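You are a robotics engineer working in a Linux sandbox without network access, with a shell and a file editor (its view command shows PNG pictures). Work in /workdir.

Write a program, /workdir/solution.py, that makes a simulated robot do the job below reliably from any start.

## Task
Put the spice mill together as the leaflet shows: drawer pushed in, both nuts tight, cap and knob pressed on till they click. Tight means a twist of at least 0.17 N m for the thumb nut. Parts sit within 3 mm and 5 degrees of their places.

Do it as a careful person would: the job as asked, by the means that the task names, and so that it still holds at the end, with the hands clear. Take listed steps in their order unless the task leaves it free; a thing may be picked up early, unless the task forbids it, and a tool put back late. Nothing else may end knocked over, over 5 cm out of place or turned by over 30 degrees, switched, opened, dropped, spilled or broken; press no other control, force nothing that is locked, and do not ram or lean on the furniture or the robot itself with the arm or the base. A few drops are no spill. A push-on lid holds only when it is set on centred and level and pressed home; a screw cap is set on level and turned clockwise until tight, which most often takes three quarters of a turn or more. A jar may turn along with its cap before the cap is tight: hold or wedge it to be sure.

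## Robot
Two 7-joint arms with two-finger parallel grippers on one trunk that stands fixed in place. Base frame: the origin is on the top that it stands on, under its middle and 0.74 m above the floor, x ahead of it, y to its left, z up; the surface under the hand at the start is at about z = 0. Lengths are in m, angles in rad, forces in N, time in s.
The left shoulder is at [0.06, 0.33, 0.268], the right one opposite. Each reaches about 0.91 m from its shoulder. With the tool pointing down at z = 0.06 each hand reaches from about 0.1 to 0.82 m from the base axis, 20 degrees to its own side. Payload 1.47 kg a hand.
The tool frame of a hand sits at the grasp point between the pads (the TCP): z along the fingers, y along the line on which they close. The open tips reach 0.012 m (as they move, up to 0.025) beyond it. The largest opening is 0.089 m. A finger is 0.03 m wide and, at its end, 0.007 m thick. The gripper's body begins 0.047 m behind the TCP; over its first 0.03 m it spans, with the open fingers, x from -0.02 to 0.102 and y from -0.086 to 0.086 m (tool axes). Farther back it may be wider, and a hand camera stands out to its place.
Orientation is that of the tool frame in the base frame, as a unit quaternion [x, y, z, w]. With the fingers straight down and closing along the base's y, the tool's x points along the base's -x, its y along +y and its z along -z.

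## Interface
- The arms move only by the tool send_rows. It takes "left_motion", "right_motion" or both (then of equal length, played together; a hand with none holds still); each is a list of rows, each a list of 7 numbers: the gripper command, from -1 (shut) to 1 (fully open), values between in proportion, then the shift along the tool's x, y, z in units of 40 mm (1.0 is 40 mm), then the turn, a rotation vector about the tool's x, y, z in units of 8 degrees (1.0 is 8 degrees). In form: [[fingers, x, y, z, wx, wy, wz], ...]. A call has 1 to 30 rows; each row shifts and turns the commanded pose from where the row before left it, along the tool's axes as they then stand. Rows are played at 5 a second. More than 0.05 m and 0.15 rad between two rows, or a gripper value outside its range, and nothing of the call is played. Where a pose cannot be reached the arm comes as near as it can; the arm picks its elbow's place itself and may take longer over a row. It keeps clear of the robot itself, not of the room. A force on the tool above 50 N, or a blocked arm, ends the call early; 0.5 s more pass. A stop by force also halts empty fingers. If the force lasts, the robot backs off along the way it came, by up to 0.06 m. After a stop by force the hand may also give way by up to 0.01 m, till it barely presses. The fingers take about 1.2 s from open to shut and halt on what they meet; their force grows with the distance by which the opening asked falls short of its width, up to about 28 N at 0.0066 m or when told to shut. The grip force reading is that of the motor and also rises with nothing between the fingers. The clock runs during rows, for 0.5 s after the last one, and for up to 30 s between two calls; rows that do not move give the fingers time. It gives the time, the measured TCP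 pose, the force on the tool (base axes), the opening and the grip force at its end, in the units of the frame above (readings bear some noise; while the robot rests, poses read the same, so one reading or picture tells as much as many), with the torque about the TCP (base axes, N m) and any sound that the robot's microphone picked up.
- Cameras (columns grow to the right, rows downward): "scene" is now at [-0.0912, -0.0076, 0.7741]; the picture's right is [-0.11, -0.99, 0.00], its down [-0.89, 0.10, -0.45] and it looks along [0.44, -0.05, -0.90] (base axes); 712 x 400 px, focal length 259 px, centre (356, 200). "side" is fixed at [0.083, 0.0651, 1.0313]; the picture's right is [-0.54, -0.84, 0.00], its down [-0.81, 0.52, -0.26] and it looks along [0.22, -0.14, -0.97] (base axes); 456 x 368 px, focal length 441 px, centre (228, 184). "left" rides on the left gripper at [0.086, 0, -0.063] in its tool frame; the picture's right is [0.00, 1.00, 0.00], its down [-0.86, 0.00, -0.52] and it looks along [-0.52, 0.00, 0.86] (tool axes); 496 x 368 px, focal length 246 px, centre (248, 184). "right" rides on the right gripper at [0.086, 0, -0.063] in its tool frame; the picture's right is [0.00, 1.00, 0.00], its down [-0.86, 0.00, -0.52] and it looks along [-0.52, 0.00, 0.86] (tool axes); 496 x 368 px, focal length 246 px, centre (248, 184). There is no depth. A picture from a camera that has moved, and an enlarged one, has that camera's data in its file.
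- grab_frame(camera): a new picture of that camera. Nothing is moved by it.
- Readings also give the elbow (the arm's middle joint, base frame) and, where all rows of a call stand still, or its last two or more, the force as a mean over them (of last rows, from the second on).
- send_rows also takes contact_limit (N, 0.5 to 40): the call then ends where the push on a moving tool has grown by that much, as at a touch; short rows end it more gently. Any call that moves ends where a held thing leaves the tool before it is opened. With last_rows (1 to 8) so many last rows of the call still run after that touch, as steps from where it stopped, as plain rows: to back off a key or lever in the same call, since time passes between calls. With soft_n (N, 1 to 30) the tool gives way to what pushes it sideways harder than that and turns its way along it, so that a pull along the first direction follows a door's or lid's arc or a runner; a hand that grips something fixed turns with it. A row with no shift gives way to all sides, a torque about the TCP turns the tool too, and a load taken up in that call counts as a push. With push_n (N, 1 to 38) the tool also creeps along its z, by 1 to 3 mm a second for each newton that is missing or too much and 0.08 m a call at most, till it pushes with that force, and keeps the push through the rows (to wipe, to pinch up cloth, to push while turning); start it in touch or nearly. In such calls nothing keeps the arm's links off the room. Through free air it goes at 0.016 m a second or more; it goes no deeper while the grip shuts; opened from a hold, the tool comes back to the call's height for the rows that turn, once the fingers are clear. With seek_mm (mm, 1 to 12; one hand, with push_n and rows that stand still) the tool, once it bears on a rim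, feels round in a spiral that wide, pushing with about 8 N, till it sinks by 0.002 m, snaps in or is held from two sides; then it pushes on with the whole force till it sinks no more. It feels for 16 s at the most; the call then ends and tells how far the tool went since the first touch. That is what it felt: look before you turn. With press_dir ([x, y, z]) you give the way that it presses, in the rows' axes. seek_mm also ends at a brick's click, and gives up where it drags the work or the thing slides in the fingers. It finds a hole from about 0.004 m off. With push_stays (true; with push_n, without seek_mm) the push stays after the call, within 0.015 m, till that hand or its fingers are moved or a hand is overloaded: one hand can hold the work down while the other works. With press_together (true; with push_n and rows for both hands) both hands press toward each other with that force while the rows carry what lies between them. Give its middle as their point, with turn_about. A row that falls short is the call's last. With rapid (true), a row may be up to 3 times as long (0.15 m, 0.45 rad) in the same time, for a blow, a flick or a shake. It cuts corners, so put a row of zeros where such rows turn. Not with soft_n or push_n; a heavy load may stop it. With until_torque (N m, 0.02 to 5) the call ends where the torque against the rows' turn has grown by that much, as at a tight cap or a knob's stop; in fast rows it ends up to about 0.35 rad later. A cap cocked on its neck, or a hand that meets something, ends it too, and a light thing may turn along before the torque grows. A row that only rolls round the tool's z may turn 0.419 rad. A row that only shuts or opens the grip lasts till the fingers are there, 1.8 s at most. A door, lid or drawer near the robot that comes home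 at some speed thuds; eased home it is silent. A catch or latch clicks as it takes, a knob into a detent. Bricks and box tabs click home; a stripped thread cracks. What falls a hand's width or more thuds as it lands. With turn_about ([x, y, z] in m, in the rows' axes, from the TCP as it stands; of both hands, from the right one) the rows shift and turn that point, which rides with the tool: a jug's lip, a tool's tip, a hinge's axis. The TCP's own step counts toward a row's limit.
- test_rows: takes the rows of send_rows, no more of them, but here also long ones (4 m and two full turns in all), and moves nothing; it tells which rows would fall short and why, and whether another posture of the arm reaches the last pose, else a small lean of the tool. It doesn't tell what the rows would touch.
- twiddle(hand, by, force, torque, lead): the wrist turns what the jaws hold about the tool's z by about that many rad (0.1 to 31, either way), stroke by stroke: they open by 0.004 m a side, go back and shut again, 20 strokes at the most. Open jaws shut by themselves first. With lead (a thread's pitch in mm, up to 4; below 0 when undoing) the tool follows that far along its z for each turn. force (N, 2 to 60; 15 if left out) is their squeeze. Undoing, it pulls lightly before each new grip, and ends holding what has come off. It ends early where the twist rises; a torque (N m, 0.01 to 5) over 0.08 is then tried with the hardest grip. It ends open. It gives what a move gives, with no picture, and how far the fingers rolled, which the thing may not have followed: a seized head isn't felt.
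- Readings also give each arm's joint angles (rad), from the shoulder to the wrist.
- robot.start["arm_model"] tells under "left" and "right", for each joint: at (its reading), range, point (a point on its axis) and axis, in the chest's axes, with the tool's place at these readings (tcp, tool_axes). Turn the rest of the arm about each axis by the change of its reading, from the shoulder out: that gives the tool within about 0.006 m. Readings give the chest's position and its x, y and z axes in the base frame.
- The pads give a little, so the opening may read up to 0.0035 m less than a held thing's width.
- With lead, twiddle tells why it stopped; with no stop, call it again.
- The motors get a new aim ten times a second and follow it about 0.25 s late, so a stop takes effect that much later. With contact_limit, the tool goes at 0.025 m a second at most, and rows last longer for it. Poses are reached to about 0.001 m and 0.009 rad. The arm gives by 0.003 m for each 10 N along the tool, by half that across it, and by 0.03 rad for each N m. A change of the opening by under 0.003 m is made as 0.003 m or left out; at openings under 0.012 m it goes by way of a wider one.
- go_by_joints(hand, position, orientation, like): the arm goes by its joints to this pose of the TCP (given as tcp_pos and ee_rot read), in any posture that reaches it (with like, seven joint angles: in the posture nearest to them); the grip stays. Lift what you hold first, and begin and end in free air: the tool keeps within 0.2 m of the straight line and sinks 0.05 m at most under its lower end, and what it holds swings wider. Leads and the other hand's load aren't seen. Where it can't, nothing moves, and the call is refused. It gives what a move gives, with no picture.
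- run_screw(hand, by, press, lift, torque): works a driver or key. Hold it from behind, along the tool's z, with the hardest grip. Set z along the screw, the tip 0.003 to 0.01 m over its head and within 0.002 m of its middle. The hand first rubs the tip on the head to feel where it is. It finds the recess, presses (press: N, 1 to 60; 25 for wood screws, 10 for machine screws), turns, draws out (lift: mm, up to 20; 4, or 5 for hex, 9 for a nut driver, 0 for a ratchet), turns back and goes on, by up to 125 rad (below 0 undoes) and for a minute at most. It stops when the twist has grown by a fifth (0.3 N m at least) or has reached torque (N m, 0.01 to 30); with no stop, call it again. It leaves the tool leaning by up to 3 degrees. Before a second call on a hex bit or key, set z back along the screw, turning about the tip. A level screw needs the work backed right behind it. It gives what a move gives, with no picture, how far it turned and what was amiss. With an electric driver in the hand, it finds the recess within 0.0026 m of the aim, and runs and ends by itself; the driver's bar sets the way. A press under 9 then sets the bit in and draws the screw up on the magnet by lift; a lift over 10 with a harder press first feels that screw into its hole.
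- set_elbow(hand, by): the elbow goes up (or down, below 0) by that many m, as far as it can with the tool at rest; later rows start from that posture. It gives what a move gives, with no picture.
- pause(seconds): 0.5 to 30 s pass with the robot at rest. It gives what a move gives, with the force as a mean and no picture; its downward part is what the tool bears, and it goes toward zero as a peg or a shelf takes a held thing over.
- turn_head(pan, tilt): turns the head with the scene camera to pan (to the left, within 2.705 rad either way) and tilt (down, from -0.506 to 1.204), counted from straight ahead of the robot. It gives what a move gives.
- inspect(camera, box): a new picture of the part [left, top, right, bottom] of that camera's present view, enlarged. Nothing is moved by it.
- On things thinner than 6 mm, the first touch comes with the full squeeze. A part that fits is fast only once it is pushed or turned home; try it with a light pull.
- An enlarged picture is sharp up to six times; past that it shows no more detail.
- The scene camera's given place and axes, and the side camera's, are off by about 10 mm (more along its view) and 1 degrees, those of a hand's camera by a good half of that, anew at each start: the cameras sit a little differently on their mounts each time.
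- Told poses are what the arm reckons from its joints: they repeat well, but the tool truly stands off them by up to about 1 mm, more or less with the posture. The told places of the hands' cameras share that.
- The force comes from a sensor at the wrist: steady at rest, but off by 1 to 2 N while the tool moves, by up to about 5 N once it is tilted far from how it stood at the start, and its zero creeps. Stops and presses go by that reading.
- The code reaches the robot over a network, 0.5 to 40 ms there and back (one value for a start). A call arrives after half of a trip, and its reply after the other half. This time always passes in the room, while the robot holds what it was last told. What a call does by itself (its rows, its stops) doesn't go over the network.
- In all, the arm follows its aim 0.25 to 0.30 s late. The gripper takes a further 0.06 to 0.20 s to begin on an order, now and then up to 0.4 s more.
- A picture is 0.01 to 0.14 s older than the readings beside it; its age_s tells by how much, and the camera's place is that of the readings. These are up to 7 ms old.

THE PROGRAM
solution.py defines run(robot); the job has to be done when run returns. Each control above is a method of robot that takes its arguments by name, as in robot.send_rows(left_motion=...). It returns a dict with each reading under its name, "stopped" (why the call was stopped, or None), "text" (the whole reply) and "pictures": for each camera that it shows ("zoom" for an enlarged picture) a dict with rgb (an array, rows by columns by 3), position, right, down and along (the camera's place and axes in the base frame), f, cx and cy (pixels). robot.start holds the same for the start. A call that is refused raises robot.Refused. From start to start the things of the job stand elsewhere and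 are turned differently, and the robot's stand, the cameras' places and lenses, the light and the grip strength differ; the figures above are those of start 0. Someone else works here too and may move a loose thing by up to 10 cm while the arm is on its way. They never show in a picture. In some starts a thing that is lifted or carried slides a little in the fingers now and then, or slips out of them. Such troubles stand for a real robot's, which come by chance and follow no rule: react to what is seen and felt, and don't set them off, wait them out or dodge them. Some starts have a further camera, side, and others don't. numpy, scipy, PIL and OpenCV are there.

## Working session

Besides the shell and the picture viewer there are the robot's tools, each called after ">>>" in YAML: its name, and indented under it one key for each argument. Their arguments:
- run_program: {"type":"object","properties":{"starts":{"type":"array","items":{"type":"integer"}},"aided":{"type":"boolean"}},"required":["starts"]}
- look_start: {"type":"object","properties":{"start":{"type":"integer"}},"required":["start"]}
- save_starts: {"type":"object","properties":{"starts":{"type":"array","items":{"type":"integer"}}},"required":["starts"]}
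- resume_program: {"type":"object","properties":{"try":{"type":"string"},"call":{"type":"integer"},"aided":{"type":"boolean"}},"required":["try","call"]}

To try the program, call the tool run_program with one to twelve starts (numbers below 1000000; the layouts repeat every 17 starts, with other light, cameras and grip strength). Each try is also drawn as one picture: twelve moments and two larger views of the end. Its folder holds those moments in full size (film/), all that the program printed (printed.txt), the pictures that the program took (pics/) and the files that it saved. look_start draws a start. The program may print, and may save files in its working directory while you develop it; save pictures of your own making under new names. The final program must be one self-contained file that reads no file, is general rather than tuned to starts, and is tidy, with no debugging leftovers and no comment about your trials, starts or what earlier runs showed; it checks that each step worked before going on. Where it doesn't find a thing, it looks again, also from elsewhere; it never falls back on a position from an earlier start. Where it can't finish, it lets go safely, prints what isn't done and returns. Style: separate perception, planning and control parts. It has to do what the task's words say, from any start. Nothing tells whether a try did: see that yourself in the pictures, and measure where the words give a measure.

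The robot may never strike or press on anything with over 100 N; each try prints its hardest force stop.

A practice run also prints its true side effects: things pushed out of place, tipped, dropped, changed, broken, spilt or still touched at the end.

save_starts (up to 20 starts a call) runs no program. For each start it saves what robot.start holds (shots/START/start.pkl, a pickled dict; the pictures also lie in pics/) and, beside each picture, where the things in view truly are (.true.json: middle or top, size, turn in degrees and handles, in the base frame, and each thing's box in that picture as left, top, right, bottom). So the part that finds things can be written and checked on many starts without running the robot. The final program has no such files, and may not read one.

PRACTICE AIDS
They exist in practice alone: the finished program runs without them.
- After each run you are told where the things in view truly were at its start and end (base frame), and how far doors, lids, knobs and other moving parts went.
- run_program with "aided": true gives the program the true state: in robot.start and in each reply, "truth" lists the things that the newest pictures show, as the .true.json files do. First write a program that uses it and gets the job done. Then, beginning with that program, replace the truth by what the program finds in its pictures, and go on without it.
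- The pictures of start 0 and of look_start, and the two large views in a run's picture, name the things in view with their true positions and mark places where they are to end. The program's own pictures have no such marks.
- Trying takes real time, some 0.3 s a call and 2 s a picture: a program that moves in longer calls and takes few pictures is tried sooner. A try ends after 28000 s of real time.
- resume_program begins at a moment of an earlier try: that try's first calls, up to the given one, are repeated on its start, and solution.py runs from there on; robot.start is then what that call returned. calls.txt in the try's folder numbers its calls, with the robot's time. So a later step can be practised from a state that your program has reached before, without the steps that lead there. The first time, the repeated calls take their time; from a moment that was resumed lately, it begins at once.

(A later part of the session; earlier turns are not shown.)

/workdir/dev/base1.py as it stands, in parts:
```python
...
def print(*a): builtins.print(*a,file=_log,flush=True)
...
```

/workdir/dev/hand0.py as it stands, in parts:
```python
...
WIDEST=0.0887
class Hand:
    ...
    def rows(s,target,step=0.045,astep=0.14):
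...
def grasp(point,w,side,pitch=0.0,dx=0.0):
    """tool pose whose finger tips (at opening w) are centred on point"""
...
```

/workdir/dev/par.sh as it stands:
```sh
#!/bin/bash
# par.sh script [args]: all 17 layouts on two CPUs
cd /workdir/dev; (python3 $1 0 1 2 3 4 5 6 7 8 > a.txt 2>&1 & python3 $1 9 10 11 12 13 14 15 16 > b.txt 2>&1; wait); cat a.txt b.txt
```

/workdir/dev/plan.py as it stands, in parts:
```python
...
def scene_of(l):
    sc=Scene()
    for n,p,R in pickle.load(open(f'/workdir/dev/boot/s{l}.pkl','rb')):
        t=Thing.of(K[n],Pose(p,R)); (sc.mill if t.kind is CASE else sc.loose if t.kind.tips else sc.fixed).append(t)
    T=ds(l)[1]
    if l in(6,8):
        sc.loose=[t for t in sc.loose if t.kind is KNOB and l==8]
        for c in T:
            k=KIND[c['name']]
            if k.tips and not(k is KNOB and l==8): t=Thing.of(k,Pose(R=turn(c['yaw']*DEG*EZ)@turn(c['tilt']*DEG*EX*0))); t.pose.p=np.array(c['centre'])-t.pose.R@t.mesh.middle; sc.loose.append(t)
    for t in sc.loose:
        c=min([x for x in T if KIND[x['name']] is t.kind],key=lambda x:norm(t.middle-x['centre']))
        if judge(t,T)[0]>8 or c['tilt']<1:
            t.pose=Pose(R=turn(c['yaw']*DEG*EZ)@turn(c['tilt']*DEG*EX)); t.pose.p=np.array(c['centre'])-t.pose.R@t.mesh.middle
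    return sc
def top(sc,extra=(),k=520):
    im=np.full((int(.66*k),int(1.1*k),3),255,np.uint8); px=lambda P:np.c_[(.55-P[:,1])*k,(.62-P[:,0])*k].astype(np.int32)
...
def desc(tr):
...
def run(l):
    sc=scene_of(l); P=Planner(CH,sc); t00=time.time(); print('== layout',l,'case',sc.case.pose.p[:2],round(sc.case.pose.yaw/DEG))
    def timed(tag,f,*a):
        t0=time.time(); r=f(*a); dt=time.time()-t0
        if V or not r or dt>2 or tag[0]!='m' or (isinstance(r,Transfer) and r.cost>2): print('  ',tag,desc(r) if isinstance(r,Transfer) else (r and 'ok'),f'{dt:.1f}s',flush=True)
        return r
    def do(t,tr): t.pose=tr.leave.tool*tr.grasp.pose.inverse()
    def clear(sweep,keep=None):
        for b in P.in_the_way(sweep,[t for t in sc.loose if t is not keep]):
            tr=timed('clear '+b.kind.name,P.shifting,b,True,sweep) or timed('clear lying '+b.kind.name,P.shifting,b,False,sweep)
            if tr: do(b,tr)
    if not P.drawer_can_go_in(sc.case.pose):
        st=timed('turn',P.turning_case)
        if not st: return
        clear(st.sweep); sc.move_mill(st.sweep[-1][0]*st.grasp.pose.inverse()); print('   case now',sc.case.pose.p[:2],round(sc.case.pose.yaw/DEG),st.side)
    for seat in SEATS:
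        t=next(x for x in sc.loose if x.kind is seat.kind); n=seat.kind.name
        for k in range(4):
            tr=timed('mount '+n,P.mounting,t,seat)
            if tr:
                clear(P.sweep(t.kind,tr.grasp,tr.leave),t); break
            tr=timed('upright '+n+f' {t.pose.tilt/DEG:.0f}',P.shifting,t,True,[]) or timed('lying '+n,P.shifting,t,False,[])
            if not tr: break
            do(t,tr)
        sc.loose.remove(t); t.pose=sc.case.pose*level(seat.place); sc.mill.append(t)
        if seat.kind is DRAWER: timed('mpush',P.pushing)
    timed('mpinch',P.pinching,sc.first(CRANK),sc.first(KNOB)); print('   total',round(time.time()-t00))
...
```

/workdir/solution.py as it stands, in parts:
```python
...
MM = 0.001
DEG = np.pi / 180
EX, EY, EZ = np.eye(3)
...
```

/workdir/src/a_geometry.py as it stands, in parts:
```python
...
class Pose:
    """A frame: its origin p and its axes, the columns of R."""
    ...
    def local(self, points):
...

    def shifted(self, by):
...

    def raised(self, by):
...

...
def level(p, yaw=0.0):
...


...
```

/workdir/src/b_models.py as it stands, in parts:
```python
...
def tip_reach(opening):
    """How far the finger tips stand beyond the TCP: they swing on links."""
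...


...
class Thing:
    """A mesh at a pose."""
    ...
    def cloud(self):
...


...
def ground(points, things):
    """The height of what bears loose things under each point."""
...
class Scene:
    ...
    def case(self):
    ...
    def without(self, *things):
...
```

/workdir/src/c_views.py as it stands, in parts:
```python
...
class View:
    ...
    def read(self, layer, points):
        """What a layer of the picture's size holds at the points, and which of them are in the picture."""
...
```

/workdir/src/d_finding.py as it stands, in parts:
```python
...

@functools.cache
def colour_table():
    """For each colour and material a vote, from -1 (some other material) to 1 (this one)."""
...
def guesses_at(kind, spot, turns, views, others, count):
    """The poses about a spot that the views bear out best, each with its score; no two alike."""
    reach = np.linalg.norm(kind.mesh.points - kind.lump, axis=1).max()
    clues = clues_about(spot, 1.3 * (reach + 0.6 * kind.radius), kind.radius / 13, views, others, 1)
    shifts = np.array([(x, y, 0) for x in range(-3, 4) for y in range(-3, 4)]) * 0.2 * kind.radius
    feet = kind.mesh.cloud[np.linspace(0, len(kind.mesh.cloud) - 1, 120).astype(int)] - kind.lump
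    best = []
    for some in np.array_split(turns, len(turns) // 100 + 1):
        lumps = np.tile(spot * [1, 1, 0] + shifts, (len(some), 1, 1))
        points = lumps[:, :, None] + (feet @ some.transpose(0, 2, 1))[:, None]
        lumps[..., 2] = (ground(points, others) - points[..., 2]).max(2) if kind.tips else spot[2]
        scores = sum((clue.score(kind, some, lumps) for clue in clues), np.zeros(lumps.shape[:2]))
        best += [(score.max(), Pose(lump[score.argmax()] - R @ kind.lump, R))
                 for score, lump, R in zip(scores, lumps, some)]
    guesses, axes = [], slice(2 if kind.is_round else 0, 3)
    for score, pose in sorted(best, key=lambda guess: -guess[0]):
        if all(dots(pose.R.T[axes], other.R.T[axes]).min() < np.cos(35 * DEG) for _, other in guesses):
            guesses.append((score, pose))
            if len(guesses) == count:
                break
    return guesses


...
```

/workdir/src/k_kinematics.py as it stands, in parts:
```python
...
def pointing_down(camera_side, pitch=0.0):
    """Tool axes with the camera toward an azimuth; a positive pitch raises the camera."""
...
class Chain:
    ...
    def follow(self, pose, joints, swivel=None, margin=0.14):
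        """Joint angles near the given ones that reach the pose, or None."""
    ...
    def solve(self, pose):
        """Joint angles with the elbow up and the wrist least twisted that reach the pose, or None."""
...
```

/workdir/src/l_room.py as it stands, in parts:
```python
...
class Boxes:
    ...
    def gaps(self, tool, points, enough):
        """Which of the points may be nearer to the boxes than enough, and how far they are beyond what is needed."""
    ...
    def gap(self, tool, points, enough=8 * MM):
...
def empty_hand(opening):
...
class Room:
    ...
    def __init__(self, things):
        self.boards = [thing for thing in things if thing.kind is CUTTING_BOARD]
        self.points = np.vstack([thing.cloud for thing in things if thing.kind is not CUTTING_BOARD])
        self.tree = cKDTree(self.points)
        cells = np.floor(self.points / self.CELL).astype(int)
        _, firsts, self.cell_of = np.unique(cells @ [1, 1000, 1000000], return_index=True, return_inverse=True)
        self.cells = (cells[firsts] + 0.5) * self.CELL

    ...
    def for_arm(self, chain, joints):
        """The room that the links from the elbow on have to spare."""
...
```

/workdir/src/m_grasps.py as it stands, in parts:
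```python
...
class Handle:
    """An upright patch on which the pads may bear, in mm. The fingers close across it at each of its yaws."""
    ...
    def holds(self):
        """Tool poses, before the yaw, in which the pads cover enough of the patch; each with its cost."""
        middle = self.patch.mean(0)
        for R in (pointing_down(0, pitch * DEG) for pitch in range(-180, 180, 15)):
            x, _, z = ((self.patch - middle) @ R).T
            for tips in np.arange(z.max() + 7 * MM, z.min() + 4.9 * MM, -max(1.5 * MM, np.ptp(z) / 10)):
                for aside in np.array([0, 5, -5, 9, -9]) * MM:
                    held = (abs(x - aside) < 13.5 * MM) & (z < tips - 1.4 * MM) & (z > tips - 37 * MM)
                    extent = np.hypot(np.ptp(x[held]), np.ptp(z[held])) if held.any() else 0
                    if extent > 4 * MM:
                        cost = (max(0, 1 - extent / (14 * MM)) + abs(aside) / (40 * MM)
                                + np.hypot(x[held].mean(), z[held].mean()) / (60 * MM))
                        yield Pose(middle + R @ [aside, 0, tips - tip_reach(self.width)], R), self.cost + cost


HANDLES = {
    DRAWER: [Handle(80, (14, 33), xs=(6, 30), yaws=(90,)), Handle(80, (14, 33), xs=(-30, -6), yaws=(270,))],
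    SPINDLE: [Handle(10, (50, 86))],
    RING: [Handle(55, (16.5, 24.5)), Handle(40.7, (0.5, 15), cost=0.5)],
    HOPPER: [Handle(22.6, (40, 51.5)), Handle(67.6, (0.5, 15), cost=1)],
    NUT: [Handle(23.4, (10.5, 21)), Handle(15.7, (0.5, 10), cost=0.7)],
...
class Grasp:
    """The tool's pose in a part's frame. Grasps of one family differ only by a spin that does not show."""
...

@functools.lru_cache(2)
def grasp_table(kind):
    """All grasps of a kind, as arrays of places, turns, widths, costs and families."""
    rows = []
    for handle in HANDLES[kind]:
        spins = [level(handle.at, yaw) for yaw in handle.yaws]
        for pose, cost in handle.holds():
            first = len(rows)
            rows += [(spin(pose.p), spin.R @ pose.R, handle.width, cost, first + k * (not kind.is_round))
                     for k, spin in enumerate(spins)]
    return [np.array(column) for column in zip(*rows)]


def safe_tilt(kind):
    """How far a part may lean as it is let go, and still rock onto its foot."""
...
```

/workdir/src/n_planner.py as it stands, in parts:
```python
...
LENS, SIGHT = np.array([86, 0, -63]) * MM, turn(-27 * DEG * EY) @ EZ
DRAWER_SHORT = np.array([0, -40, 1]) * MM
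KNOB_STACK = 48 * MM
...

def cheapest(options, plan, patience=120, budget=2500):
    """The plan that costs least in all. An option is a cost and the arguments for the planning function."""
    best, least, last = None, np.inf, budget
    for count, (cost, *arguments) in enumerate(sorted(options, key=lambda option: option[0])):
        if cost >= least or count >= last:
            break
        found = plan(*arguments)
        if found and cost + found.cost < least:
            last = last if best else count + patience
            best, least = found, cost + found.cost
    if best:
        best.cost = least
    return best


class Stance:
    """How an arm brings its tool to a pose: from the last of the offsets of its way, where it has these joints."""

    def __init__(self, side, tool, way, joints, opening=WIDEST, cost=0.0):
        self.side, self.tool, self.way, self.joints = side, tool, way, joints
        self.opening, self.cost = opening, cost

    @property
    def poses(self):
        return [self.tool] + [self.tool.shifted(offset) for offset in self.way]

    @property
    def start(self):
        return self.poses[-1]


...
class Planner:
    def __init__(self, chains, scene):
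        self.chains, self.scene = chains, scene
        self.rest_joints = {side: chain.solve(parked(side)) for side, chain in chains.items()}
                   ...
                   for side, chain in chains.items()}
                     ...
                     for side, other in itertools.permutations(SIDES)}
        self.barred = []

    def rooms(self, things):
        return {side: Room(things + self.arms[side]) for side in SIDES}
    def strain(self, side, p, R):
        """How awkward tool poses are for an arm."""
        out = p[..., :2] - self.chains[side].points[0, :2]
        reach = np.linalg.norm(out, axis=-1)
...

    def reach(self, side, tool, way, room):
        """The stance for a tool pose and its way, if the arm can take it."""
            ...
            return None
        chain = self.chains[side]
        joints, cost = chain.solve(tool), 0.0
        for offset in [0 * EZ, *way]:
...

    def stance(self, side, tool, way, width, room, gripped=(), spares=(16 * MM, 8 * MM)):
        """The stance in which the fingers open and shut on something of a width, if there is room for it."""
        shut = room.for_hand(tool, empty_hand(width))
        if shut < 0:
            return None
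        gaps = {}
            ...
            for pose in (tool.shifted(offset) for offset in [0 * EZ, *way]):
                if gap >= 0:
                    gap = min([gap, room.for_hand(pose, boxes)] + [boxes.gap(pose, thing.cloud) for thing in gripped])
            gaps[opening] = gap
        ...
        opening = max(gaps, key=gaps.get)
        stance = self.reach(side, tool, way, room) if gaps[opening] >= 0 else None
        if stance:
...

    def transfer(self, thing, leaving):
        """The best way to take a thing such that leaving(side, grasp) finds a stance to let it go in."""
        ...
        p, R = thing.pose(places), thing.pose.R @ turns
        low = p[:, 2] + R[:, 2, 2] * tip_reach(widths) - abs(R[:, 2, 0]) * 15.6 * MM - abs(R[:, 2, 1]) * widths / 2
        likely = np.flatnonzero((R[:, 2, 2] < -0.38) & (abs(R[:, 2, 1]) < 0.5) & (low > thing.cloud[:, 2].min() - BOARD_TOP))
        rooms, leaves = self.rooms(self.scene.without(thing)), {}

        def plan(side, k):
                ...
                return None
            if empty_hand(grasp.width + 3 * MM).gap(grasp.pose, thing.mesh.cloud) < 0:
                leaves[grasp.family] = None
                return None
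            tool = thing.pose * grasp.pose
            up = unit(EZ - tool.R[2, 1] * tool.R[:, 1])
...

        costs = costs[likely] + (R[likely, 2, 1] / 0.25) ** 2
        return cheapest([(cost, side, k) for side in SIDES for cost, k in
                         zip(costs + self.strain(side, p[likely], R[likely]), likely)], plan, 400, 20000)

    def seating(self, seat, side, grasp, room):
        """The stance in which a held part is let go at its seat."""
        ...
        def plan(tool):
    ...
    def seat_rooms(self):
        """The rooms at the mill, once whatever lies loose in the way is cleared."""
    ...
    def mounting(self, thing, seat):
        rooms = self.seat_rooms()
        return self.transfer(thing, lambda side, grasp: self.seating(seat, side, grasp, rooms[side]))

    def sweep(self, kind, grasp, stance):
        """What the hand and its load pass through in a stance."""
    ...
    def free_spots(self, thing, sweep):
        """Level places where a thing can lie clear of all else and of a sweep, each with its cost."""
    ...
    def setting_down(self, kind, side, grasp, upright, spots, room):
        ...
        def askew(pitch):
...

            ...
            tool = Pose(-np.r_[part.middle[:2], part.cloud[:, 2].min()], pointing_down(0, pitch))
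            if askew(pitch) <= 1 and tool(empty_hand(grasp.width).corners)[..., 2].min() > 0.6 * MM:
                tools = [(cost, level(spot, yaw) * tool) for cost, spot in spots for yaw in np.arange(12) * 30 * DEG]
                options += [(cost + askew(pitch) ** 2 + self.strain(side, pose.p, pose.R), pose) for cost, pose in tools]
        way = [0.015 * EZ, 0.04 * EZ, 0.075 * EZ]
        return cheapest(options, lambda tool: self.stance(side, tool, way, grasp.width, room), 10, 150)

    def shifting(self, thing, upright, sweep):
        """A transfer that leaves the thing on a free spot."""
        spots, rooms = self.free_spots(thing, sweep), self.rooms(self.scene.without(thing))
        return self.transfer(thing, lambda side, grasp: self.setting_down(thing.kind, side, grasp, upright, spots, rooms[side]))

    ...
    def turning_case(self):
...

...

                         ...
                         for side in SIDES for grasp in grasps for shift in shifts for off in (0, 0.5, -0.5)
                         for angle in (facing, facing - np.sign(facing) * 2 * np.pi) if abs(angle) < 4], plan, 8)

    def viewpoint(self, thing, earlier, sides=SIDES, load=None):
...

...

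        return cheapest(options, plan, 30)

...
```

View /workdir/pics/m.png

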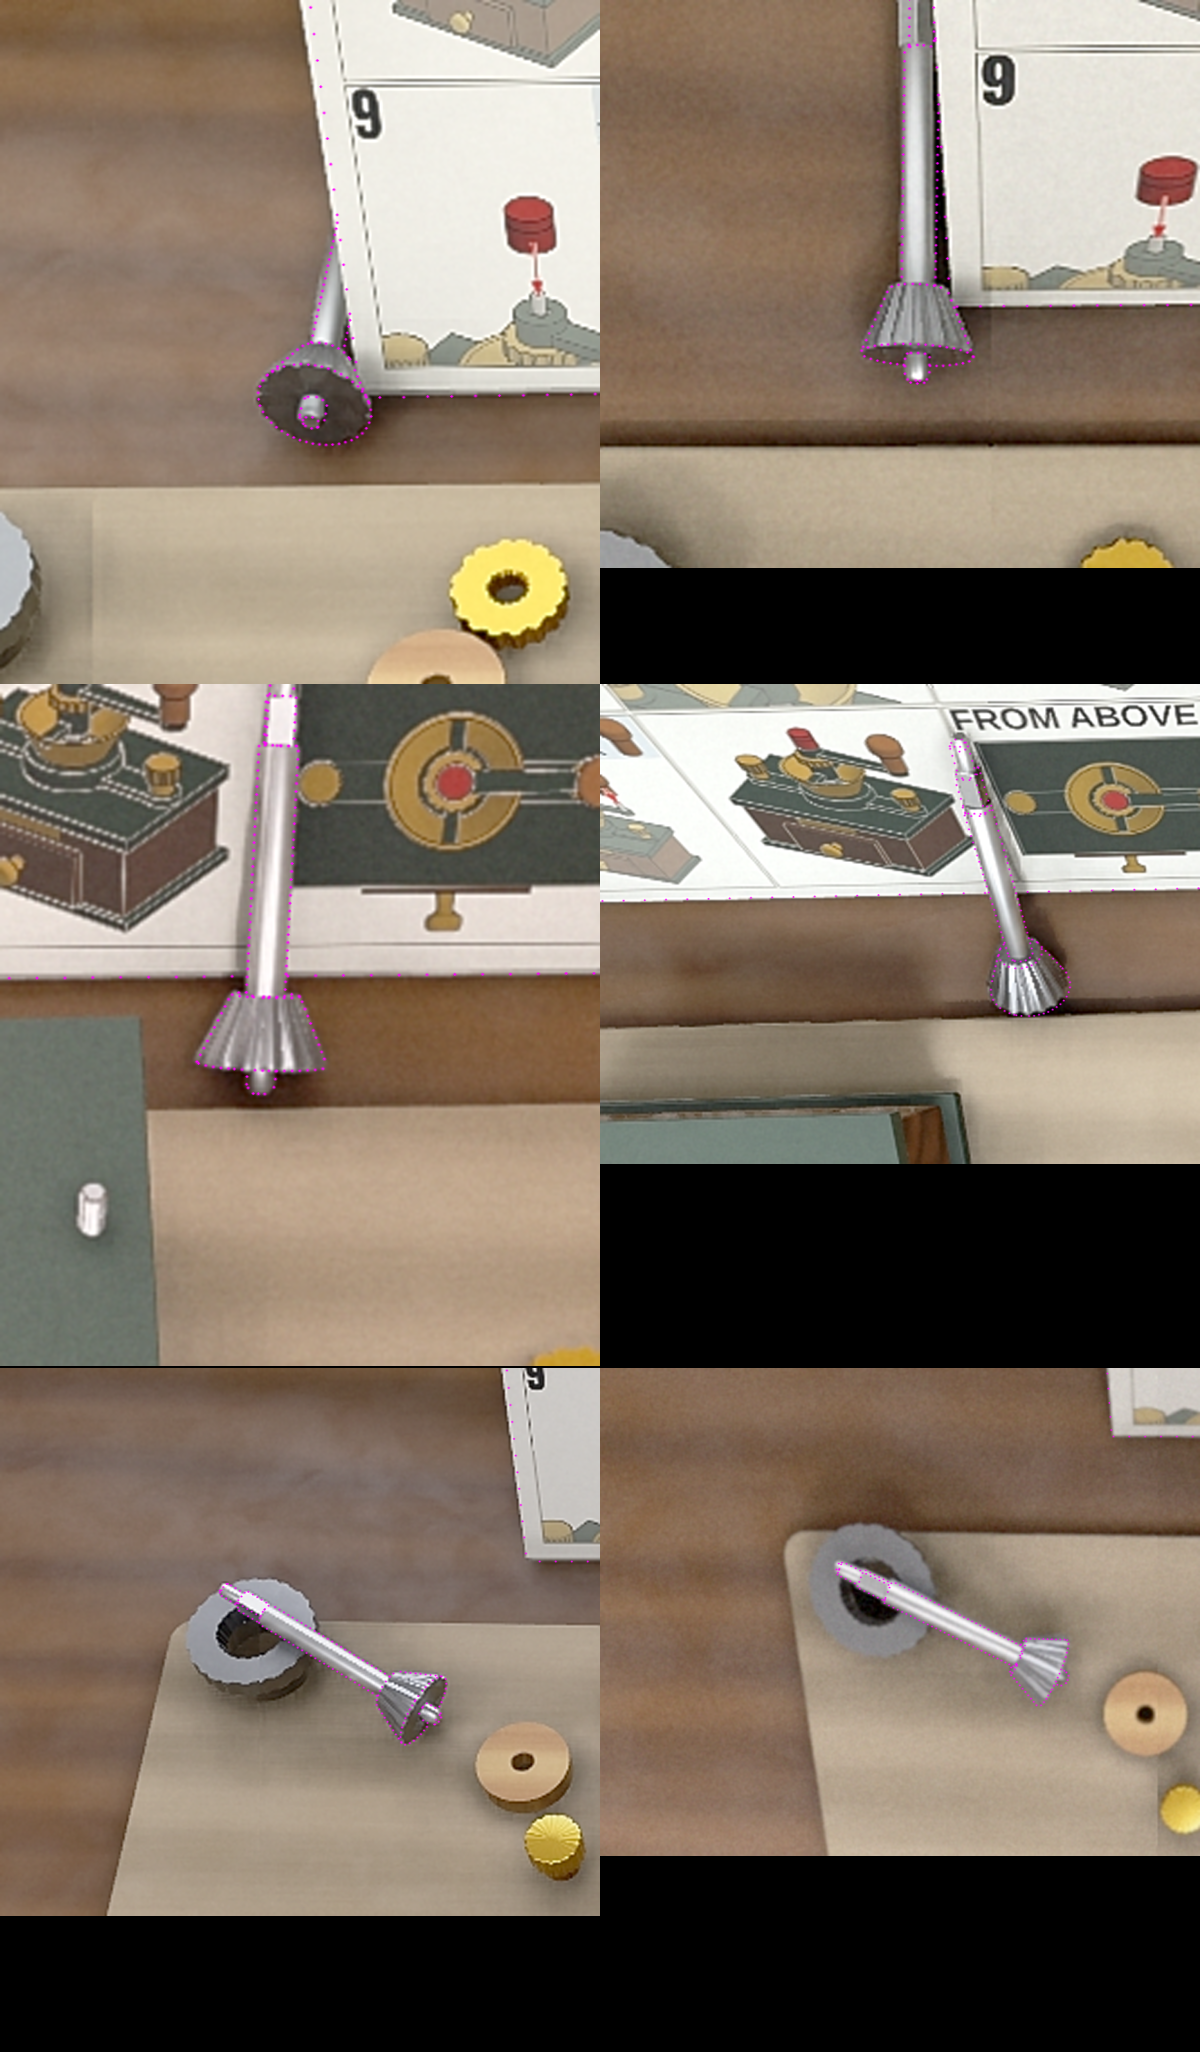

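```bash
cd /workdir/dev; python3 - <<'E'
p='/workdir/src/m_grasps.py'; s=open(p).read()
s=s.replace('''    DRAWER: [Handle(80, (14, 33), xs=(6, 30), yaws=(90,)), Handle(80, (14, 33), xs=(-30, -6), yaws=(270,))],
    SPINDLE: [Handle(10, (50, 86))],''','''    DRAWER: [Handle(width, (14, 33), xs=(-12, 12), at=(x, 18, 0), yaws=(90, 270), cost=cost)
             for width, x, cost in ((80, 0, 0), (5.2, 37.4, 1.5), (5.2, -37.4, 1.5))],
    SPINDLE: [Handle(10, (50, 86)), Handle(34, (4, 11), cost=4)],''')
s=s.replace("-max(1.5 * MM, np.ptp(z) / 10)","-max(MM, np.ptp(z) / 10)")
open(p,'w').write(s)
p='/workdir/src/n_planner.py'; s=open(p).read()
old=s[s.index("            if askew(pitch) <= 1 and tool("):s.index("        way = [0.015 * EZ, 0.04 * EZ, 0.075 * EZ]")]
new='''            heights = tool(empty_hand(grasp.width).corners)[..., 2].min(1)
            drop = max(0, MM - heights[:6].min(), 6 * MM - heights[6:].min())
            if askew(pitch) <= 1 and drop < (6 if upright else 12) * MM:
                tools = [(cost, level(spot + drop * EZ, yaw) * tool) for cost, spot in spots for yaw in np.arange(12) * 30 * DEG]
                options += [(cost + askew(pitch) ** 2 + drop / (4 * MM) + self.strain(side, pose.p, pose.R), pose)
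                            for cost, pose in tools]
'''
s=s.replace(old,new)
s=s.replace('''    def transfer(self, thing, leaving):''','''    def transfer(self, thing, leaving, upright):''')
s=s.replace('''        costs = costs[likely] + (R[likely, 2, 1] / 0.25) ** 2
''','''        costs = costs[likely] + (R[likely, 2, 1] / 0.25) ** 2 + upright * (1 + turns[likely, 2, 2])
''')
s=s.replace("plan, 400, 20000)","plan, 150, 20000)")
s=s.replace("self.seating(seat, side, grasp, rooms[side]))\n\n    def sweep","self.seating(seat, side, grasp, rooms[side]), True)\n\n    def sweep")
s=s.replace("upright, spots, rooms[side]))","upright, spots, rooms[side]), upright)")
open(p,'w').write(s)
E
timeout 570 ./par.sh plan.py 2>&1 | grep -v "mount .* c[012]\.[0-9] [0-4]\.[0-9]s\|clear.* c[01]\.[0-9] [0-4]\.[0-9]s" | cut -c1-120
```

```text
== layout 0 case [ 0.379 -0.03 ] -90
   clear thumb nut r w23 take(t0 az11 o39) leave(t0 az30 o39) c2.1 1.5s
   mount burr ring l w55 take(t30 az-7 o71) leave(t30 az-120 o63) c3.2 8.5s
   mount cap r w20 take(t0 az4 o36) leave(t90 az-22 o32) c5.3 1.0s
   total 21
== layout 1 case [0.38 0.02] -90
   mount drawer l w5 take(t15 az-84 o21) leave(t15 az-0 o17) c4.5 2.4s
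   mount spindle None 3.5s
   upright spindle 98 None 3.6s
   lying spindle l w34 take(t7 az178 o50) leave(t10 az0 o50) c5.8 1.6s
   mount burr ring l w55 take(t30 az-3 o71) leave(t30 az-120 o63) c3.2 10.2s
   mount setting wheel None 1.1s
   upright setting wheel 0 None 1.1s
   lying setting wheel None 1.1s
   total 36
== layout 2 case [ 0.332 -0.042] -91
   mount drawer r w80 take(t26 az68 o89) leave(t15 az-1 o89) c4.7 1.5s
   mount burr ring l w55 take(t30 az-11 o71) leave(t30 az-121 o63) c3.2 8.9s
   total 25
== layout 3 case [0.38  0.019] -90
   mount drawer None 8.1s
   upright drawer 11 r w80 take(t37 az-20 o89) leave(t25 az-30 o89) c3.3 2.3s
   mount drawer l w5 take(t20 az-30 o21) leave(t15 az0 o17) c5.0 4.8s
   clear thumb nut l w23 take(t0 az-17 o31) leave(t0 az-60 o31) c2.1 1.8s
   mount burr ring l w55 take(t34 az-87 o71) leave(t30 az-120 o63) c3.5 4.3s
   mount knob r w30 take(t37 az-170 o46) leave(t45 az30 o42) c4.0 0.9s
   total 32
== layout 4 case [0.376 0.012] -89
   mount drawer r w80 take(t23 az-65 o89) leave(t15 az-179 o89) c3.5 1.2s
   mount spindle r w10 take(t26 az149 o26) leave(t75 az166 o22) c3.5 1.2s
   mount burr ring l w55 take(t30 az-10 o71) leave(t30 az-119 o63) c3.2 9.7s
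   mount cap None 4.7s
   upright cap 115 None 4.4s
   lying cap l w20 take(t25 az5 o36) leave(t0 az-90 o36) c1.1 1.6s
   mount cap l w20 take(t0 az-90 o36) leave(t90 az-20 o32) c5.2 1.3s
   total 35
== layout 5 case [0.41  0.047] -107
   mount drawer None 10.1s
   upright drawer 9 l w80 take(t9 az-38 o89) leave(t0 az-60 o89) c1.9 2.8s
   mount drawer r w80 take(t15 az120 o89) leave(t15 az163 o89) c3.4 0.9s
   clear hopper r w23 take(t0 az114 o31) leave(t0 az0 o39) c1.8 9.8s
   mount spindle l w10 take(t2 az61 o26) leave(t75 az103 o22) c3.9 1.3s
   mount burr ring l w55 take(t30 az-8 o71) leave(t30 az-137 o63) c3.2 8.7s
   total 44
== layout 6 case [0.385 0.053] -91
   mount drawer None 7.5s
   upright drawer 0 l w80 take(t15 az-17 o89) leave(t15 az30 o89) c2.2 4.1s
   mount drawer None 8.6s
   upright drawer 0 l w80 take(t15 az-150 o89) leave(t15 az-90 o89) c2.3 2.4s
   mount drawer r w5 take(t15 az-90 o21) leave(t15 az179 o17) c5.1 3.3s
   mount burr ring l w55 take(t30 az-3 o71) leave(t30 az-121 o63) c3.2 9.6s
   total 45
== layout 7 case [0.373 0.048] 14
   mount burr ring l w55 take(t30 az-16 o71) leave(t30 az-16 o63) c3.1 9.6s
   mount thumb nut None 1.6s
   upright thumb nut 179 None 1.7s
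   lying thumb nut None 1.5s
   total 23
== layout 8 case [0.381 0.013] -91
   mount drawer None 8.1s
   upright drawer 0 l w80 take(t0 az-115 o89) leave(t0 az-60 o89) c1.6 7.1s
   clear thumb nut r w23 take(t0 az11 o39) leave(t0 az90 o39) c2.2 1.0s
   mount burr ring l w55 take(t30 az-5 o71) leave(t30 az-121 o63) c3.2 13.8s
   mount knob l w20 take(t18 az-1 o28) leave(t60 az-106 o32) c5.8 1.1s
   total 43
== layout 9 case [0.38  0.013] 102
   turn ok 2.5s
   case now [0.38  0.013] -90 right
   mount spindle l w10 take(t28 az43 o18) leave(t75 az90 o22) c3.8 2.7s
   mount burr ring l w55 take(t30 az-7 o71) leave(t30 az-120 o63) c3.2 9.6s
   total 24
== layout 10 case [0.365 0.064] 88
   turn ok 2.0s
   case now [0.365 0.064] -90 right
   mount drawer l w5 take(t15 az-64 o21) leave(t15 az180 o17) c4.4 3.7s
   mount burr ring l w55 take(t30 az21 o71) leave(t30 az-120 o63) c3.2 3.9s
   total 17
== layout 11 case [0.395 0.071] -89
   mount drawer l w5 take(t13 az-33 o21) leave(t15 az1 o17) c5.2 4.7s
   mount burr ring l w55 take(t30 az9 o71) leave(t30 az-119 o63) c4.0 10.0s
   mount thumb nut None 1.5s
   upright thumb nut 179 None 1.7s
   lying thumb nut None 1.6s
   total 29
== layout 12 case [0.372 0.044] -89
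   mount drawer l w80 take(t13 az-145 o89) leave(t15 az1 o89) c3.3 1.0s
   clear thumb nut l w23 take(t0 az-5 o39) leave(t0 az-90 o39) c2.0 1.0s
   mount burr ring l w55 take(t30 az-0 o71) leave(t30 az-119 o63) c3.2 7.3s
   total 19
== layout 13 case [0.374 0.038] -88
   mount burr ring l w55 take(t30 az-9 o71) leave(t30 az-118 o63) c3.2 8.4s
   total 25
== layout 14 case [0.38 0.02] -90
   mount drawer r w80 take(t15 az-61 o89) leave(t15 az-180 o89) c3.7 1.1s
   mount burr ring l w55 take(t30 az-6 o71) leave(t30 az-120 o63) c3.2 8.1s
   total 19
== layout 15 case [ 0.313 -0.075] -11
   mount drawer None 6.8s
   upright drawer 0 l w80 take(t15 az-0 o89) leave(t15 az0 o89) c2.3 1.3s
   mount drawer l w80 take(t15 az-0 o89) leave(t15 az79 o89) c3.4 0.7s
   mount burr ring r w55 take(t1 az157 o71) leave(t30 az-41 o63) c3.2 6.1s
   mount cap r w20 take(t44 az92 o36) leave(t45 az79 o32) c4.0 1.8s
   total 31
== layout 16 case [0.38  0.008] -88
   mount drawer None 8.5s
   upright drawer 0 l w80 take(t0 az-19 o89) leave(t0 az-60 o89) c1.8 4.4s
   clear thumb nut r w23 take(t0 az24 o39) leave(t0 az60 o39) c2.1 1.6s
   mount burr ring l w55 take(t30 az-8 o71) leave(t30 az-118 o63) c3.2 9.3s
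   total 38
```

```bash
cd /workdir/dev; cat > why.py <<'E'
from plan import *
import collections
def blame(P,side,tool,opening,things):
    b=empty_hand(opening); out=[]
    c=tool(b.corners); h=(c[...,2]-ground(c,[t for t in things if t.kind is CUTTING_BOARD])).min(1)
    if h[:6].min()<.0006: out.append('tips-ground')
    if h[6:].min()<.004: out.append(f'body{6+h[6:].argmin()}-ground')
    for t in things+P.arms[side]:
        if t.kind is CUTTING_BOARD: continue
        L=tool.local(t.cloud); g=(abs(L[:,None]-b.middles[:,:,0].T)-b.halves[:,:,0].T).max(2).min(0)-b.needs[:,0]
        if g.min()<.004: out.append(f"{t.kind.name if t.kind else 'robot'}:b{g.argmin()}:{g.min()*1000:.1f}")
    return out
if __name__=='__main__':
    sc=scene_of(6); P=Planner(CH,sc); rooms=P.seat_rooms()
    for cam in(90,270):
      for pitch in(-15,0,15,30):
        R=pointing_down(cam*DEG,pitch*DEG); G=Pose(np.array([0,.018,.018])-R[:,2]*tip_reach(.08),R)
        tool=sc.case.pose*Pose(SEATS[0].place+DRAWER_SHORT)*G
        print(cam,pitch,blame(P,'left',tool,WIDEST,sc.fixed+sc.mill),[(s,(lambda r:r and (round(r.cost,2),r.joints.round(1)))(P.reach(s,tool,[sc.case.pose.R@[0,-.068,0]],rooms[s]))) for s in SIDES])
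    sc=scene_of(7); P=Planner(CH,sc); t=[x for x in sc.loose if x.kind is NUT and x.pose.tilt>2][0]; print(t.pose.p,t.cloud[:,2].min())
    pl,tu,w,c,f=grasp_table(NUT); C=collections.Counter()
    for k in range(0,len(pl),3):
        tool=t.pose*Pose(pl[k],tu[k]); 
        if tool.R[2,2]>-.38: continue
        pitch=round(np.arcsin(tool.R[2,0])/DEG/15)*15; b=blame(P,'left',tool,w[k],sc.without(t)); own=empty_hand(w[k]+.003).gap(Pose(pl[k],tu[k]),NUT.mesh.cloud)<0
        C[(pitch,round(w[k]*1000),'own' if own else 'ground' if any('ground' in x for x in b) else 'other' if b else 'free')]+=1
    print(sorted((k,v) for k,v in C.items() if k[2]=='free'))
E
python3 why.py
```

```text
90 -15 ['case:b10:-15.6'] [('left', (np.float64(0.04), array([0.8, 0. , 0.1, 2.6, 0.3, 0.7, 0.6]))), ('right', (np.float64(0.05), array([1. , 0.2, 0. , 2.3, 0.3, 0.8, 0.8])))]
90 0 ['case:b6:-1.2'] [('left', (np.float64(0.0), array([ 0.9, -0.1,  0.1,  2.7,  0. ,  0.5,  1. ]))), ('right', (np.float64(0.0), array([ 1.1,  0.2,  0. ,  2.4, -0. ,  0.6,  1.2])))]
90 15 [] [('left', (np.float64(0.38), array([ 1. , -0.2,  0.1,  2.8, -0.6,  0.4,  1.6]))), ('right', (np.float64(0.08), array([ 1.2,  0.1,  0. ,  2.5, -0.5,  0.5,  1.7])))]
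90 30 [] [('left', (np.float64(0.41), array([ 1.1, -0.1,  0.1,  2.8, -1.2,  0.5,  2.2]))), ('right', (np.float64(0.16), array([ 1.2,  0.2,  0.1,  2.5, -1. ,  0.6,  2.2])))]
270 -15 [] [('left', (np.float64(0.38), array([ 1. , -0.2,  0.1,  2.8, -0.6,  0.4, -1.6]))), ('right', (np.float64(0.08), array([ 1.2,  0.1,  0. ,  2.5, -0.5,  0.5, -1.5])))]
270 0 ['case:b7:-1.2'] [('left', (np.float64(0.0), array([ 0.9, -0.1,  0.1,  2.7,  0. ,  0.5, -2.2]))), ('right', (np.float64(0.0), array([ 1.1,  0.2,  0. ,  2.4, -0. ,  0.6, -2. ])))]
270 15 ['case:b6:-12.5'] [('left', (np.float64(0.04), array([ 0.8,  0. ,  0.1,  2.6,  0.3,  0.7, -2.5]))), ('right', (np.float64(0.05), array([ 1. ,  0.2,  0. ,  2.3,  0.3,  0.8, -2.3])))]
270 30 ['case:b7:-11.9'] [('left', (np.float64(0.06), array([ 0.7,  0.2,  0. ,  2.4,  0.4,  1. , -2.7]))), ('right', (np.float64(0.07), array([ 0.9,  0.4,  0. ,  2.1,  0.5,  1. , -2.5])))]
[ 0.137 -0.038  0.021] -0.001403862107753076
[((-30, 16, 'free'), 23), ((-15, 16, 'free'), 52), ((-15, 23, 'free'), 15), ((0, 16, 'free'), 90), ((0, 23, 'free'), 120), ((15, 16, 'free'), 50), ((15, 23, 'free'), 14), ((30, 16, 'free'), 25)]
```

```bash
cd /workdir/dev; sed -i 's/DRAWER_SHORT = np.array(\[0, -40, 1\])/DRAWER_SHORT = np.array([0, -45, 1])/' ../src/n_planner.py; cat > t.py <<'E'
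from why import *
sc=scene_of(7); P=Planner(CH,sc); t=[x for x in sc.loose if x.kind is NUT and x.pose.tilt>2][0]; t.pose=t.pose.raised(.0014)
sc.loose=[x for x in sc.loose if x.kind in(NUT,CAP,KNOB,WHEEL,CRANK)]
o=P.setting_down; C=collections.Counter()
def sd(kind,side,g,up,spots,room):
    r=o(kind,side,g,up,spots,room); C[(side,round(Pose(R=g.pose.R).tilt/DEG),round(g.pose.R[2,0],1),round(g.width*1000),bool(r))]+=1; return r
P.setting_down=sd; tr=P.shifting(t,False,[]); print(C, tr and desc(tr))
rooms=P.rooms(sc.without(t))
pl,tu,w,c,f=grasp_table(NUT); C=collections.Counter()
for k in range(len(pl)):
    tool=t.pose*Pose(pl[k],tu[k]); pitch=round(np.arcsin(tool.R[2,0])/DEG/15)*15
    if tool.R[2,2]>-.38 or pitch!=-30 or empty_hand(w[k]+.003).gap(Pose(pl[k],tu[k]),NUT.mesh.cloud)<0: continue
    C[tuple(x.rsplit(':',1)[0] for x in blame(P,'left',tool,w[k]+.008,sc.things) if '-' in x),bool(P.reach('left',tool,[],rooms['left']))]+=1
print(C)
E
python3 t.py
```

```text
Counter({('left', 0, np.float64(-0.0), 23, False): 25, ('right', 0, np.float64(-0.0), 23, False): 25, ('left', 15, np.float64(0.3), 23, False): 9, ('right', 15, np.float64(-0.3), 23, False): 9, ('left', 15, np.float64(-0.3), 23, False): 9, ('right', 15, np.float64(0.3), 23, False): 8, ('left', 30, np.float64(0.5), 23, True): 1}) l w23 take(t29 az-89 o39) leave(t55 az-120 o39) c5.6
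Counter({(('tips-ground', 'body10-ground'), True): 485, (('tips-ground',), True): 204, (('tips-ground', 'robot:b10'), False): 160, (('tips-ground', 'robot:b9'), False): 142, (('tips-ground', 'robot:b8'), True): 106, ((), True): 87, (('tips-ground',), False): 74, (('tips-ground', 'robot:b8'), False): 61, (('tips-ground', 'body10-ground'), False): 32, (('robot:b10',), False): 22, ((), False): 14, (('robot:b8',), True): 13, (('robot:b9',), False): 11, (('robot:b9',), True): 4, (('tips-ground', 'body10-ground', 'robot:b9'), False): 3, (('tips-ground', 'body10-ground', 'robot:b8'), False): 3, (('robot:b8',), False): 2, (('robot:b10',), True): 2, (('tips-ground', 'body10-ground', 'robot:b10'), False): 1, (('tips-ground', 'robot:b9'), True): 1})
```

```bash
cd /workdir/dev; sed -i 's/t.pose=t.pose.raised(.0014)//; /^rooms=/,$d' t.py; cat >> t.py <<'E'
spots=P.free_spots(t,[]); print([(round(c,2),s[:2].round(2).tolist()) for c,s in spots[:8]])
pl,tu,w,c,f=grasp_table(NUT); rooms=P.rooms(sc.without(t)); seen=set()
for k in range(len(pl)):
    tool=t.pose*Pose(pl[k],tu[k]); pitch=round(np.arcsin(tool.R[2,0])/DEG/15)*15
    if tool.R[2,2]>-.38 or abs(pitch)!=30 or w[k]>.02 or f[k] in seen or empty_hand(w[k]+.003).gap(Pose(pl[k],tu[k]),NUT.mesh.cloud)<0: continue
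    seen.add(f[k]); print(pitch,pl[k]*1000,bool(o(NUT,'left',Grasp(Pose(pl[k],tu[k]),w[k]),False,spots,rooms['left'])))
E
python3 t.py
```

```text
Counter({('left', 0, np.float64(-0.0), 23, False): 20, ('right', 0, np.float64(-0.0), 23, False): 20, ('left', 15, np.float64(0.3), 23, False): 5, ('right', 15, np.float64(-0.3), 23, False): 5, ('left', 15, np.float64(-0.3), 23, False): 5, ('right', 15, np.float64(0.3), 23, False): 5, ('left', 0, np.float64(-0.0), 16, False): 5, ('right', 0, np.float64(-0.0), 16, False): 3, ('left', 15, np.float64(0.3), 16, False): 1, ('left', 15, np.float64(-0.3), 16, False): 1}) None
[(np.float64(0.51), [0.13, -0.04]), (np.float64(0.53), [0.13, -0.01]), (np.float64(0.53), [0.16, -0.04]), (np.float64(0.53), [0.16, -0.01]), (np.float64(0.54), [0.13, -0.07]), (np.float64(0.54), [0.16, -0.07]), (np.float64(0.55), [0.13, 0.02]), (np.float64(0.56), [0.16, 0.02])]
30 [ 11.937   0.    -15.426] False
30 [  7.607   0.    -17.926] False
30 [ 16.267   0.    -12.926] False
30 [  4.143   0.    -19.926] False
30 [ 19.731   0.    -10.926] False
-30 [-11.937   0.    -15.426] True
-30 [-16.267   0.    -12.926] True
-30 [ -7.607   0.    -17.926] True
-30 [-19.731   0.    -10.926] True
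-30 [ -4.143   0.    -19.926] True
```

```bash
cd /workdir/dev; python3 - <<'E'
p='/workdir/src/m_grasps.py'; s=open(p).read()
s=s.replace('''        for pose, cost in handle.holds():
            first = len(rows)
            rows += [(spin(pose.p), spin.R @ pose.R, handle.width, cost, first + k * (not kind.is_round))
                     for k, spin in enumerate(spins)]
''','''        for pose, cost in handle.holds():
            first, fits = len(rows), None
            for k, tool in enumerate(spin * pose for spin in spins):
                if fits is None or not kind.is_round:
                    fits = empty_hand(handle.width + 3 * MM).gap(tool, kind.mesh.cloud) >= 0
                if fits:
                    rows.append((tool.p, tool.R, handle.width, cost, first + k * (not kind.is_round)))
''').replace("@functools.lru_cache(2)\ndef grasp_table","@functools.cache\ndef grasp_table")
open(p,'w').write(s)
p='/workdir/src/n_planner.py'; s=open(p).read()
old=s[s.index("def cheapest("):s.index("class Stance")]
new='''def cheapest(options, plan, patience=24):
    """The cheapest of the first plans that are found. An option is a cost and the planning function's arguments."""
    best = None
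    for cost, *arguments in sorted(options, key=lambda option: option[0]):
        if patience == 0 or best and cost >= best.cost:
            break
        if found := plan(*arguments):
            found, patience = copy.copy(found), patience - 1
            found.cost += cost
            best = found if not best or found.cost < best.cost else best
    return best


'''
s=s.replace(old,new)
old=s[s.index("        chain = self.chains[side]\n        joints, cost = chain.solve(tool), 0.0"):s.index("    def stance(self")]
new='''        key = side, *np.rint(np.r_[tool.p * 60, tool.R.ravel() * 8, np.ravel(way) * 60])
        if key in room.out_of_reach:
            return None
        chain = self.chains[side]
        joints, cost = chain.solve(tool), 0.0
        for offset in [0 * EZ, *way]:
            joints = joints if joints is None else chain.follow(tool.shifted(offset), joints)
            if joints is None or room.for_arm(chain, joints) < 0:
                room.out_of_reach.add(key)
                return None
            cost = max(cost, 0.15 * abs(joints[4]) + 3 * max(0, 0.4 - abs(joints[5])) + max(0, joints[3] - 2.75) * 3)
        return Stance(side, tool, way, joints, cost=cost)

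'''
s=s.replace(old,new)
s=s.replace('''            if empty_hand(grasp.width + 3 * MM).gap(grasp.pose, thing.mesh.cloud) < 0:
                leaves[grasp.family] = None
                return None
''','')
old=s[s.index("        low = p[:, 2] + R[:, 2, 2]"):s.index("        rooms, leaves = ")]
new='''        low = p[:, 2] + R[:, 2, 2] * tip_reach(widths) - abs(R[:, 2, 0]) * 15.6 * MM - abs(R[:, 2, 1]) * widths / 2
        floor = ground(thing.corners, self.scene.fixed).min()
        likely = np.flatnonzero((R[:, 2, 2] < -0.38) & (abs(R[:, 2, 1]) < 0.5) & (low > floor))
'''
s=s.replace(old,new)
s=s.replace("plan, 150, 20000)","plan, 80)").replace("room), 10, 150)","room), 3)").replace("if abs(angle) < 4], plan, 8)","if abs(angle) < 4], plan, 3)").replace("return cheapest(options, plan, 30)","return cheapest(options, plan, 20)")
s=s.replace('''        out = p[..., :2] - self.chains[side].points[0, :2]''','''        out = (p - 0.15 * R[..., 2] - self.chains[side].points[0])[..., :2]''')
open(p,'w').write(s)
p='/workdir/src/l_room.py'; s=open(p).read()
s=s.replace("        self.tree = cKDTree(self.points)\n","        self.tree, self.out_of_reach = cKDTree(self.points), set()\n")
open(p,'w').write(s)
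p='plan.py'; s=open(p).read()
s=s.replace("    return sc\n","    for t in sc.loose: t.pose=t.pose.raised(max(0,np.percentile(ground(t.cloud,sc.fixed)-t.cloud[:,2],99)))\n    return sc\n")
open(p,'w').write(s)
E
cat > t.py <<'E'
from why import *
t0=time.time()
for k in HANDLES: print(k.name,len(grasp_table(k)[0]),round(time.time()-t0,1),end='; ')
sc=scene_of(1); P=Planner(CH,sc); t=sc.first(WHEEL); print(t.pose.p,sc.first(REST).pose.p,sc.case.pose.p)
sc.loose=[t]
for seat in SEATS[:6]: sc.mill.append(Thing.of(seat.kind,sc.case.pose*Pose(seat.place)))
pl,tu,w,c,f=grasp_table(WHEEL); res=[]
for k in range(len(pl)):
    tool=t.pose*Pose(pl[k],tu[k]); pitch=round(np.arcsin(tool.R[2,0])/DEG/15)*15
    if tool.R[2,2]>-.38 or any('ground' in x for x in blame(P,'left',tool,w[k],sc.fixed[3:4])): continue
    b=blame(P,'left',tool,w[k]+.008,sc.without(t)); res.append((min([float(x.split(':')[-1]) for x in b if ':' in x]+[9]),pitch,round(tool.yaw/DEG),b))
for r in sorted(res,reverse=True)[:6]: print(r)
E
python3 t.py
```

```text
drawer 847 1.3; spindle 36096 1.6; burr ring 24576 2.0; hopper 9112 8.3; thumb nut 26760 8.6; setting wheel 20160 8.8; crank 10404 11.2; cap 27840 11.4; knob 30912 11.7; [0.426 0.162 0.012] [0.39  0.181 0.007] [0.38  0.02  0.012]
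(-0.9, 0, 112, ['rest:b1:-0.9', 'case:b8:1.4', 'thumb nut:b9:3.6'])
(-0.9, 0, 112, ['rest:b1:-0.9', 'case:b8:1.4', 'thumb nut:b9:3.6'])
(-1.6, 0, 112, ['rest:b1:3.1', 'case:b8:-1.6', 'hopper:b8:0.7', 'thumb nut:b8:1.6'])
(-1.6, 0, 112, ['rest:b1:3.1', 'case:b8:-1.6', 'hopper:b8:0.7', 'thumb nut:b8:1.6'])
(-1.9, 0, 127, ['rest:b1:-1.9', 'case:b8:-0.7', 'hopper:b8:-0.5', 'thumb nut:b8:0.3'])
(-2.3, 0, 127, ['rest:b1:-2.3', 'case:b8:0.9', 'hopper:b8:1.6', 'thumb nut:b8:2.3'])
```

```bash
cd /workdir/dev; python3 - <<'E'
p='/workdir/src/d_finding.py'; s=open(p).read()
s=s.replace("if kind.tips else spot[2]","if kind.tips else kind.floor + kind.lump[2]")
open(p,'w').write(s)
p='plan.py'; s=open(p).read()
s=s.replace("    T=ds(l)[1]\n","    T=ds(l)[1]\n    for t in sc.fixed[3:]: t.pose.p[2]=t.kind.floor\n")
s=s.replace("t.pose.p[2]=t.kind.floor\n","t.pose.p[2]=t.kind.floor\n    sc.case.pose.p[2]=.012\n")
s=s.replace("            if not tr: break\n","            if not tr: P.leeway=.002; continue\n").replace("        sc.loose.remove(t);","        P.leeway=0; sc.loose.remove(t);")
open(p,'w').write(s)
p='/workdir/src/n_planner.py'; s=open(p).read()
s=s.replace("        self.barred = []\n\n    def rooms","        self.barred, self.leeway = [], 0.0\n\n    def rooms")
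s=s.replace("        if shut < 0:\n","        if shut < -self.leeway:\n").replace("                if gap >= 0:\n","                if gap >= -self.leeway:\n").replace("if gaps[opening] >= 0 else None","if gaps[opening] >= -self.leeway else None")
open(p,'w').write(s)
E
python3 plan.py 1; timeout 500 ./par.sh plan.py 2>&1 | grep -v "mount .* c[012]\.[0-9] [0-4]\.[0-9]s\|clear.* c[01]\.[0-9] [0-4]\.[0-9]s\|ring.*c3.[0-2] [0-9]\." | cut -c1-120
```

```text
== layout 1 case [0.38 0.02] -90
   mount drawer l w5 take(t15 az-84 o21) leave(t15 az180 o17) c2.9 4.0s
   mpush ok 0.0s
   mount spindle None 2.9s
   upright spindle 98 None 3.5s
   lying spindle l w34 take(t7 az178 o50) leave(t5 az0 o50) c5.7 7.3s
   mount spindle l w10 take(t40 az0 o26) leave(t60 az-30 o22) c2.8 2.8s
   mount burr ring l w55 take(t30 az-3 o71) leave(t30 az-120 o63) c3.0 12.8s
   mount hopper r w23 take(t0 az21 o31) leave(t0 az15 o35) c1.3 9.3s
   mount thumb nut l w23 take(t0 az-64 o39) leave(t0 az-135 o35) c0.8 3.1s
   mount thumb nut l w23 take(t0 az-170 o39) leave(t0 az-120 o35) c0.9 6.8s
   mount setting wheel None 0.3s
   upright setting wheel 0 None 0.2s
   lying setting wheel None 0.2s
   mount setting wheel l w33 take(t0 az112 o49) leave(t0 az-45 o45) c3.1 1.1s
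   mount crank r w22 take(t14 az-92 o38) leave(t0 az90 o34) c1.5 4.0s
   mount cap r w20 take(t0 az5 o36) leave(t0 az45 o32) c0.8 1.8s
   mount knob r w30 take(t0 az76 o46) leave(t0 az45 o42) c0.4 0.5s
   mpinch ok 0.4s
   total 62
```

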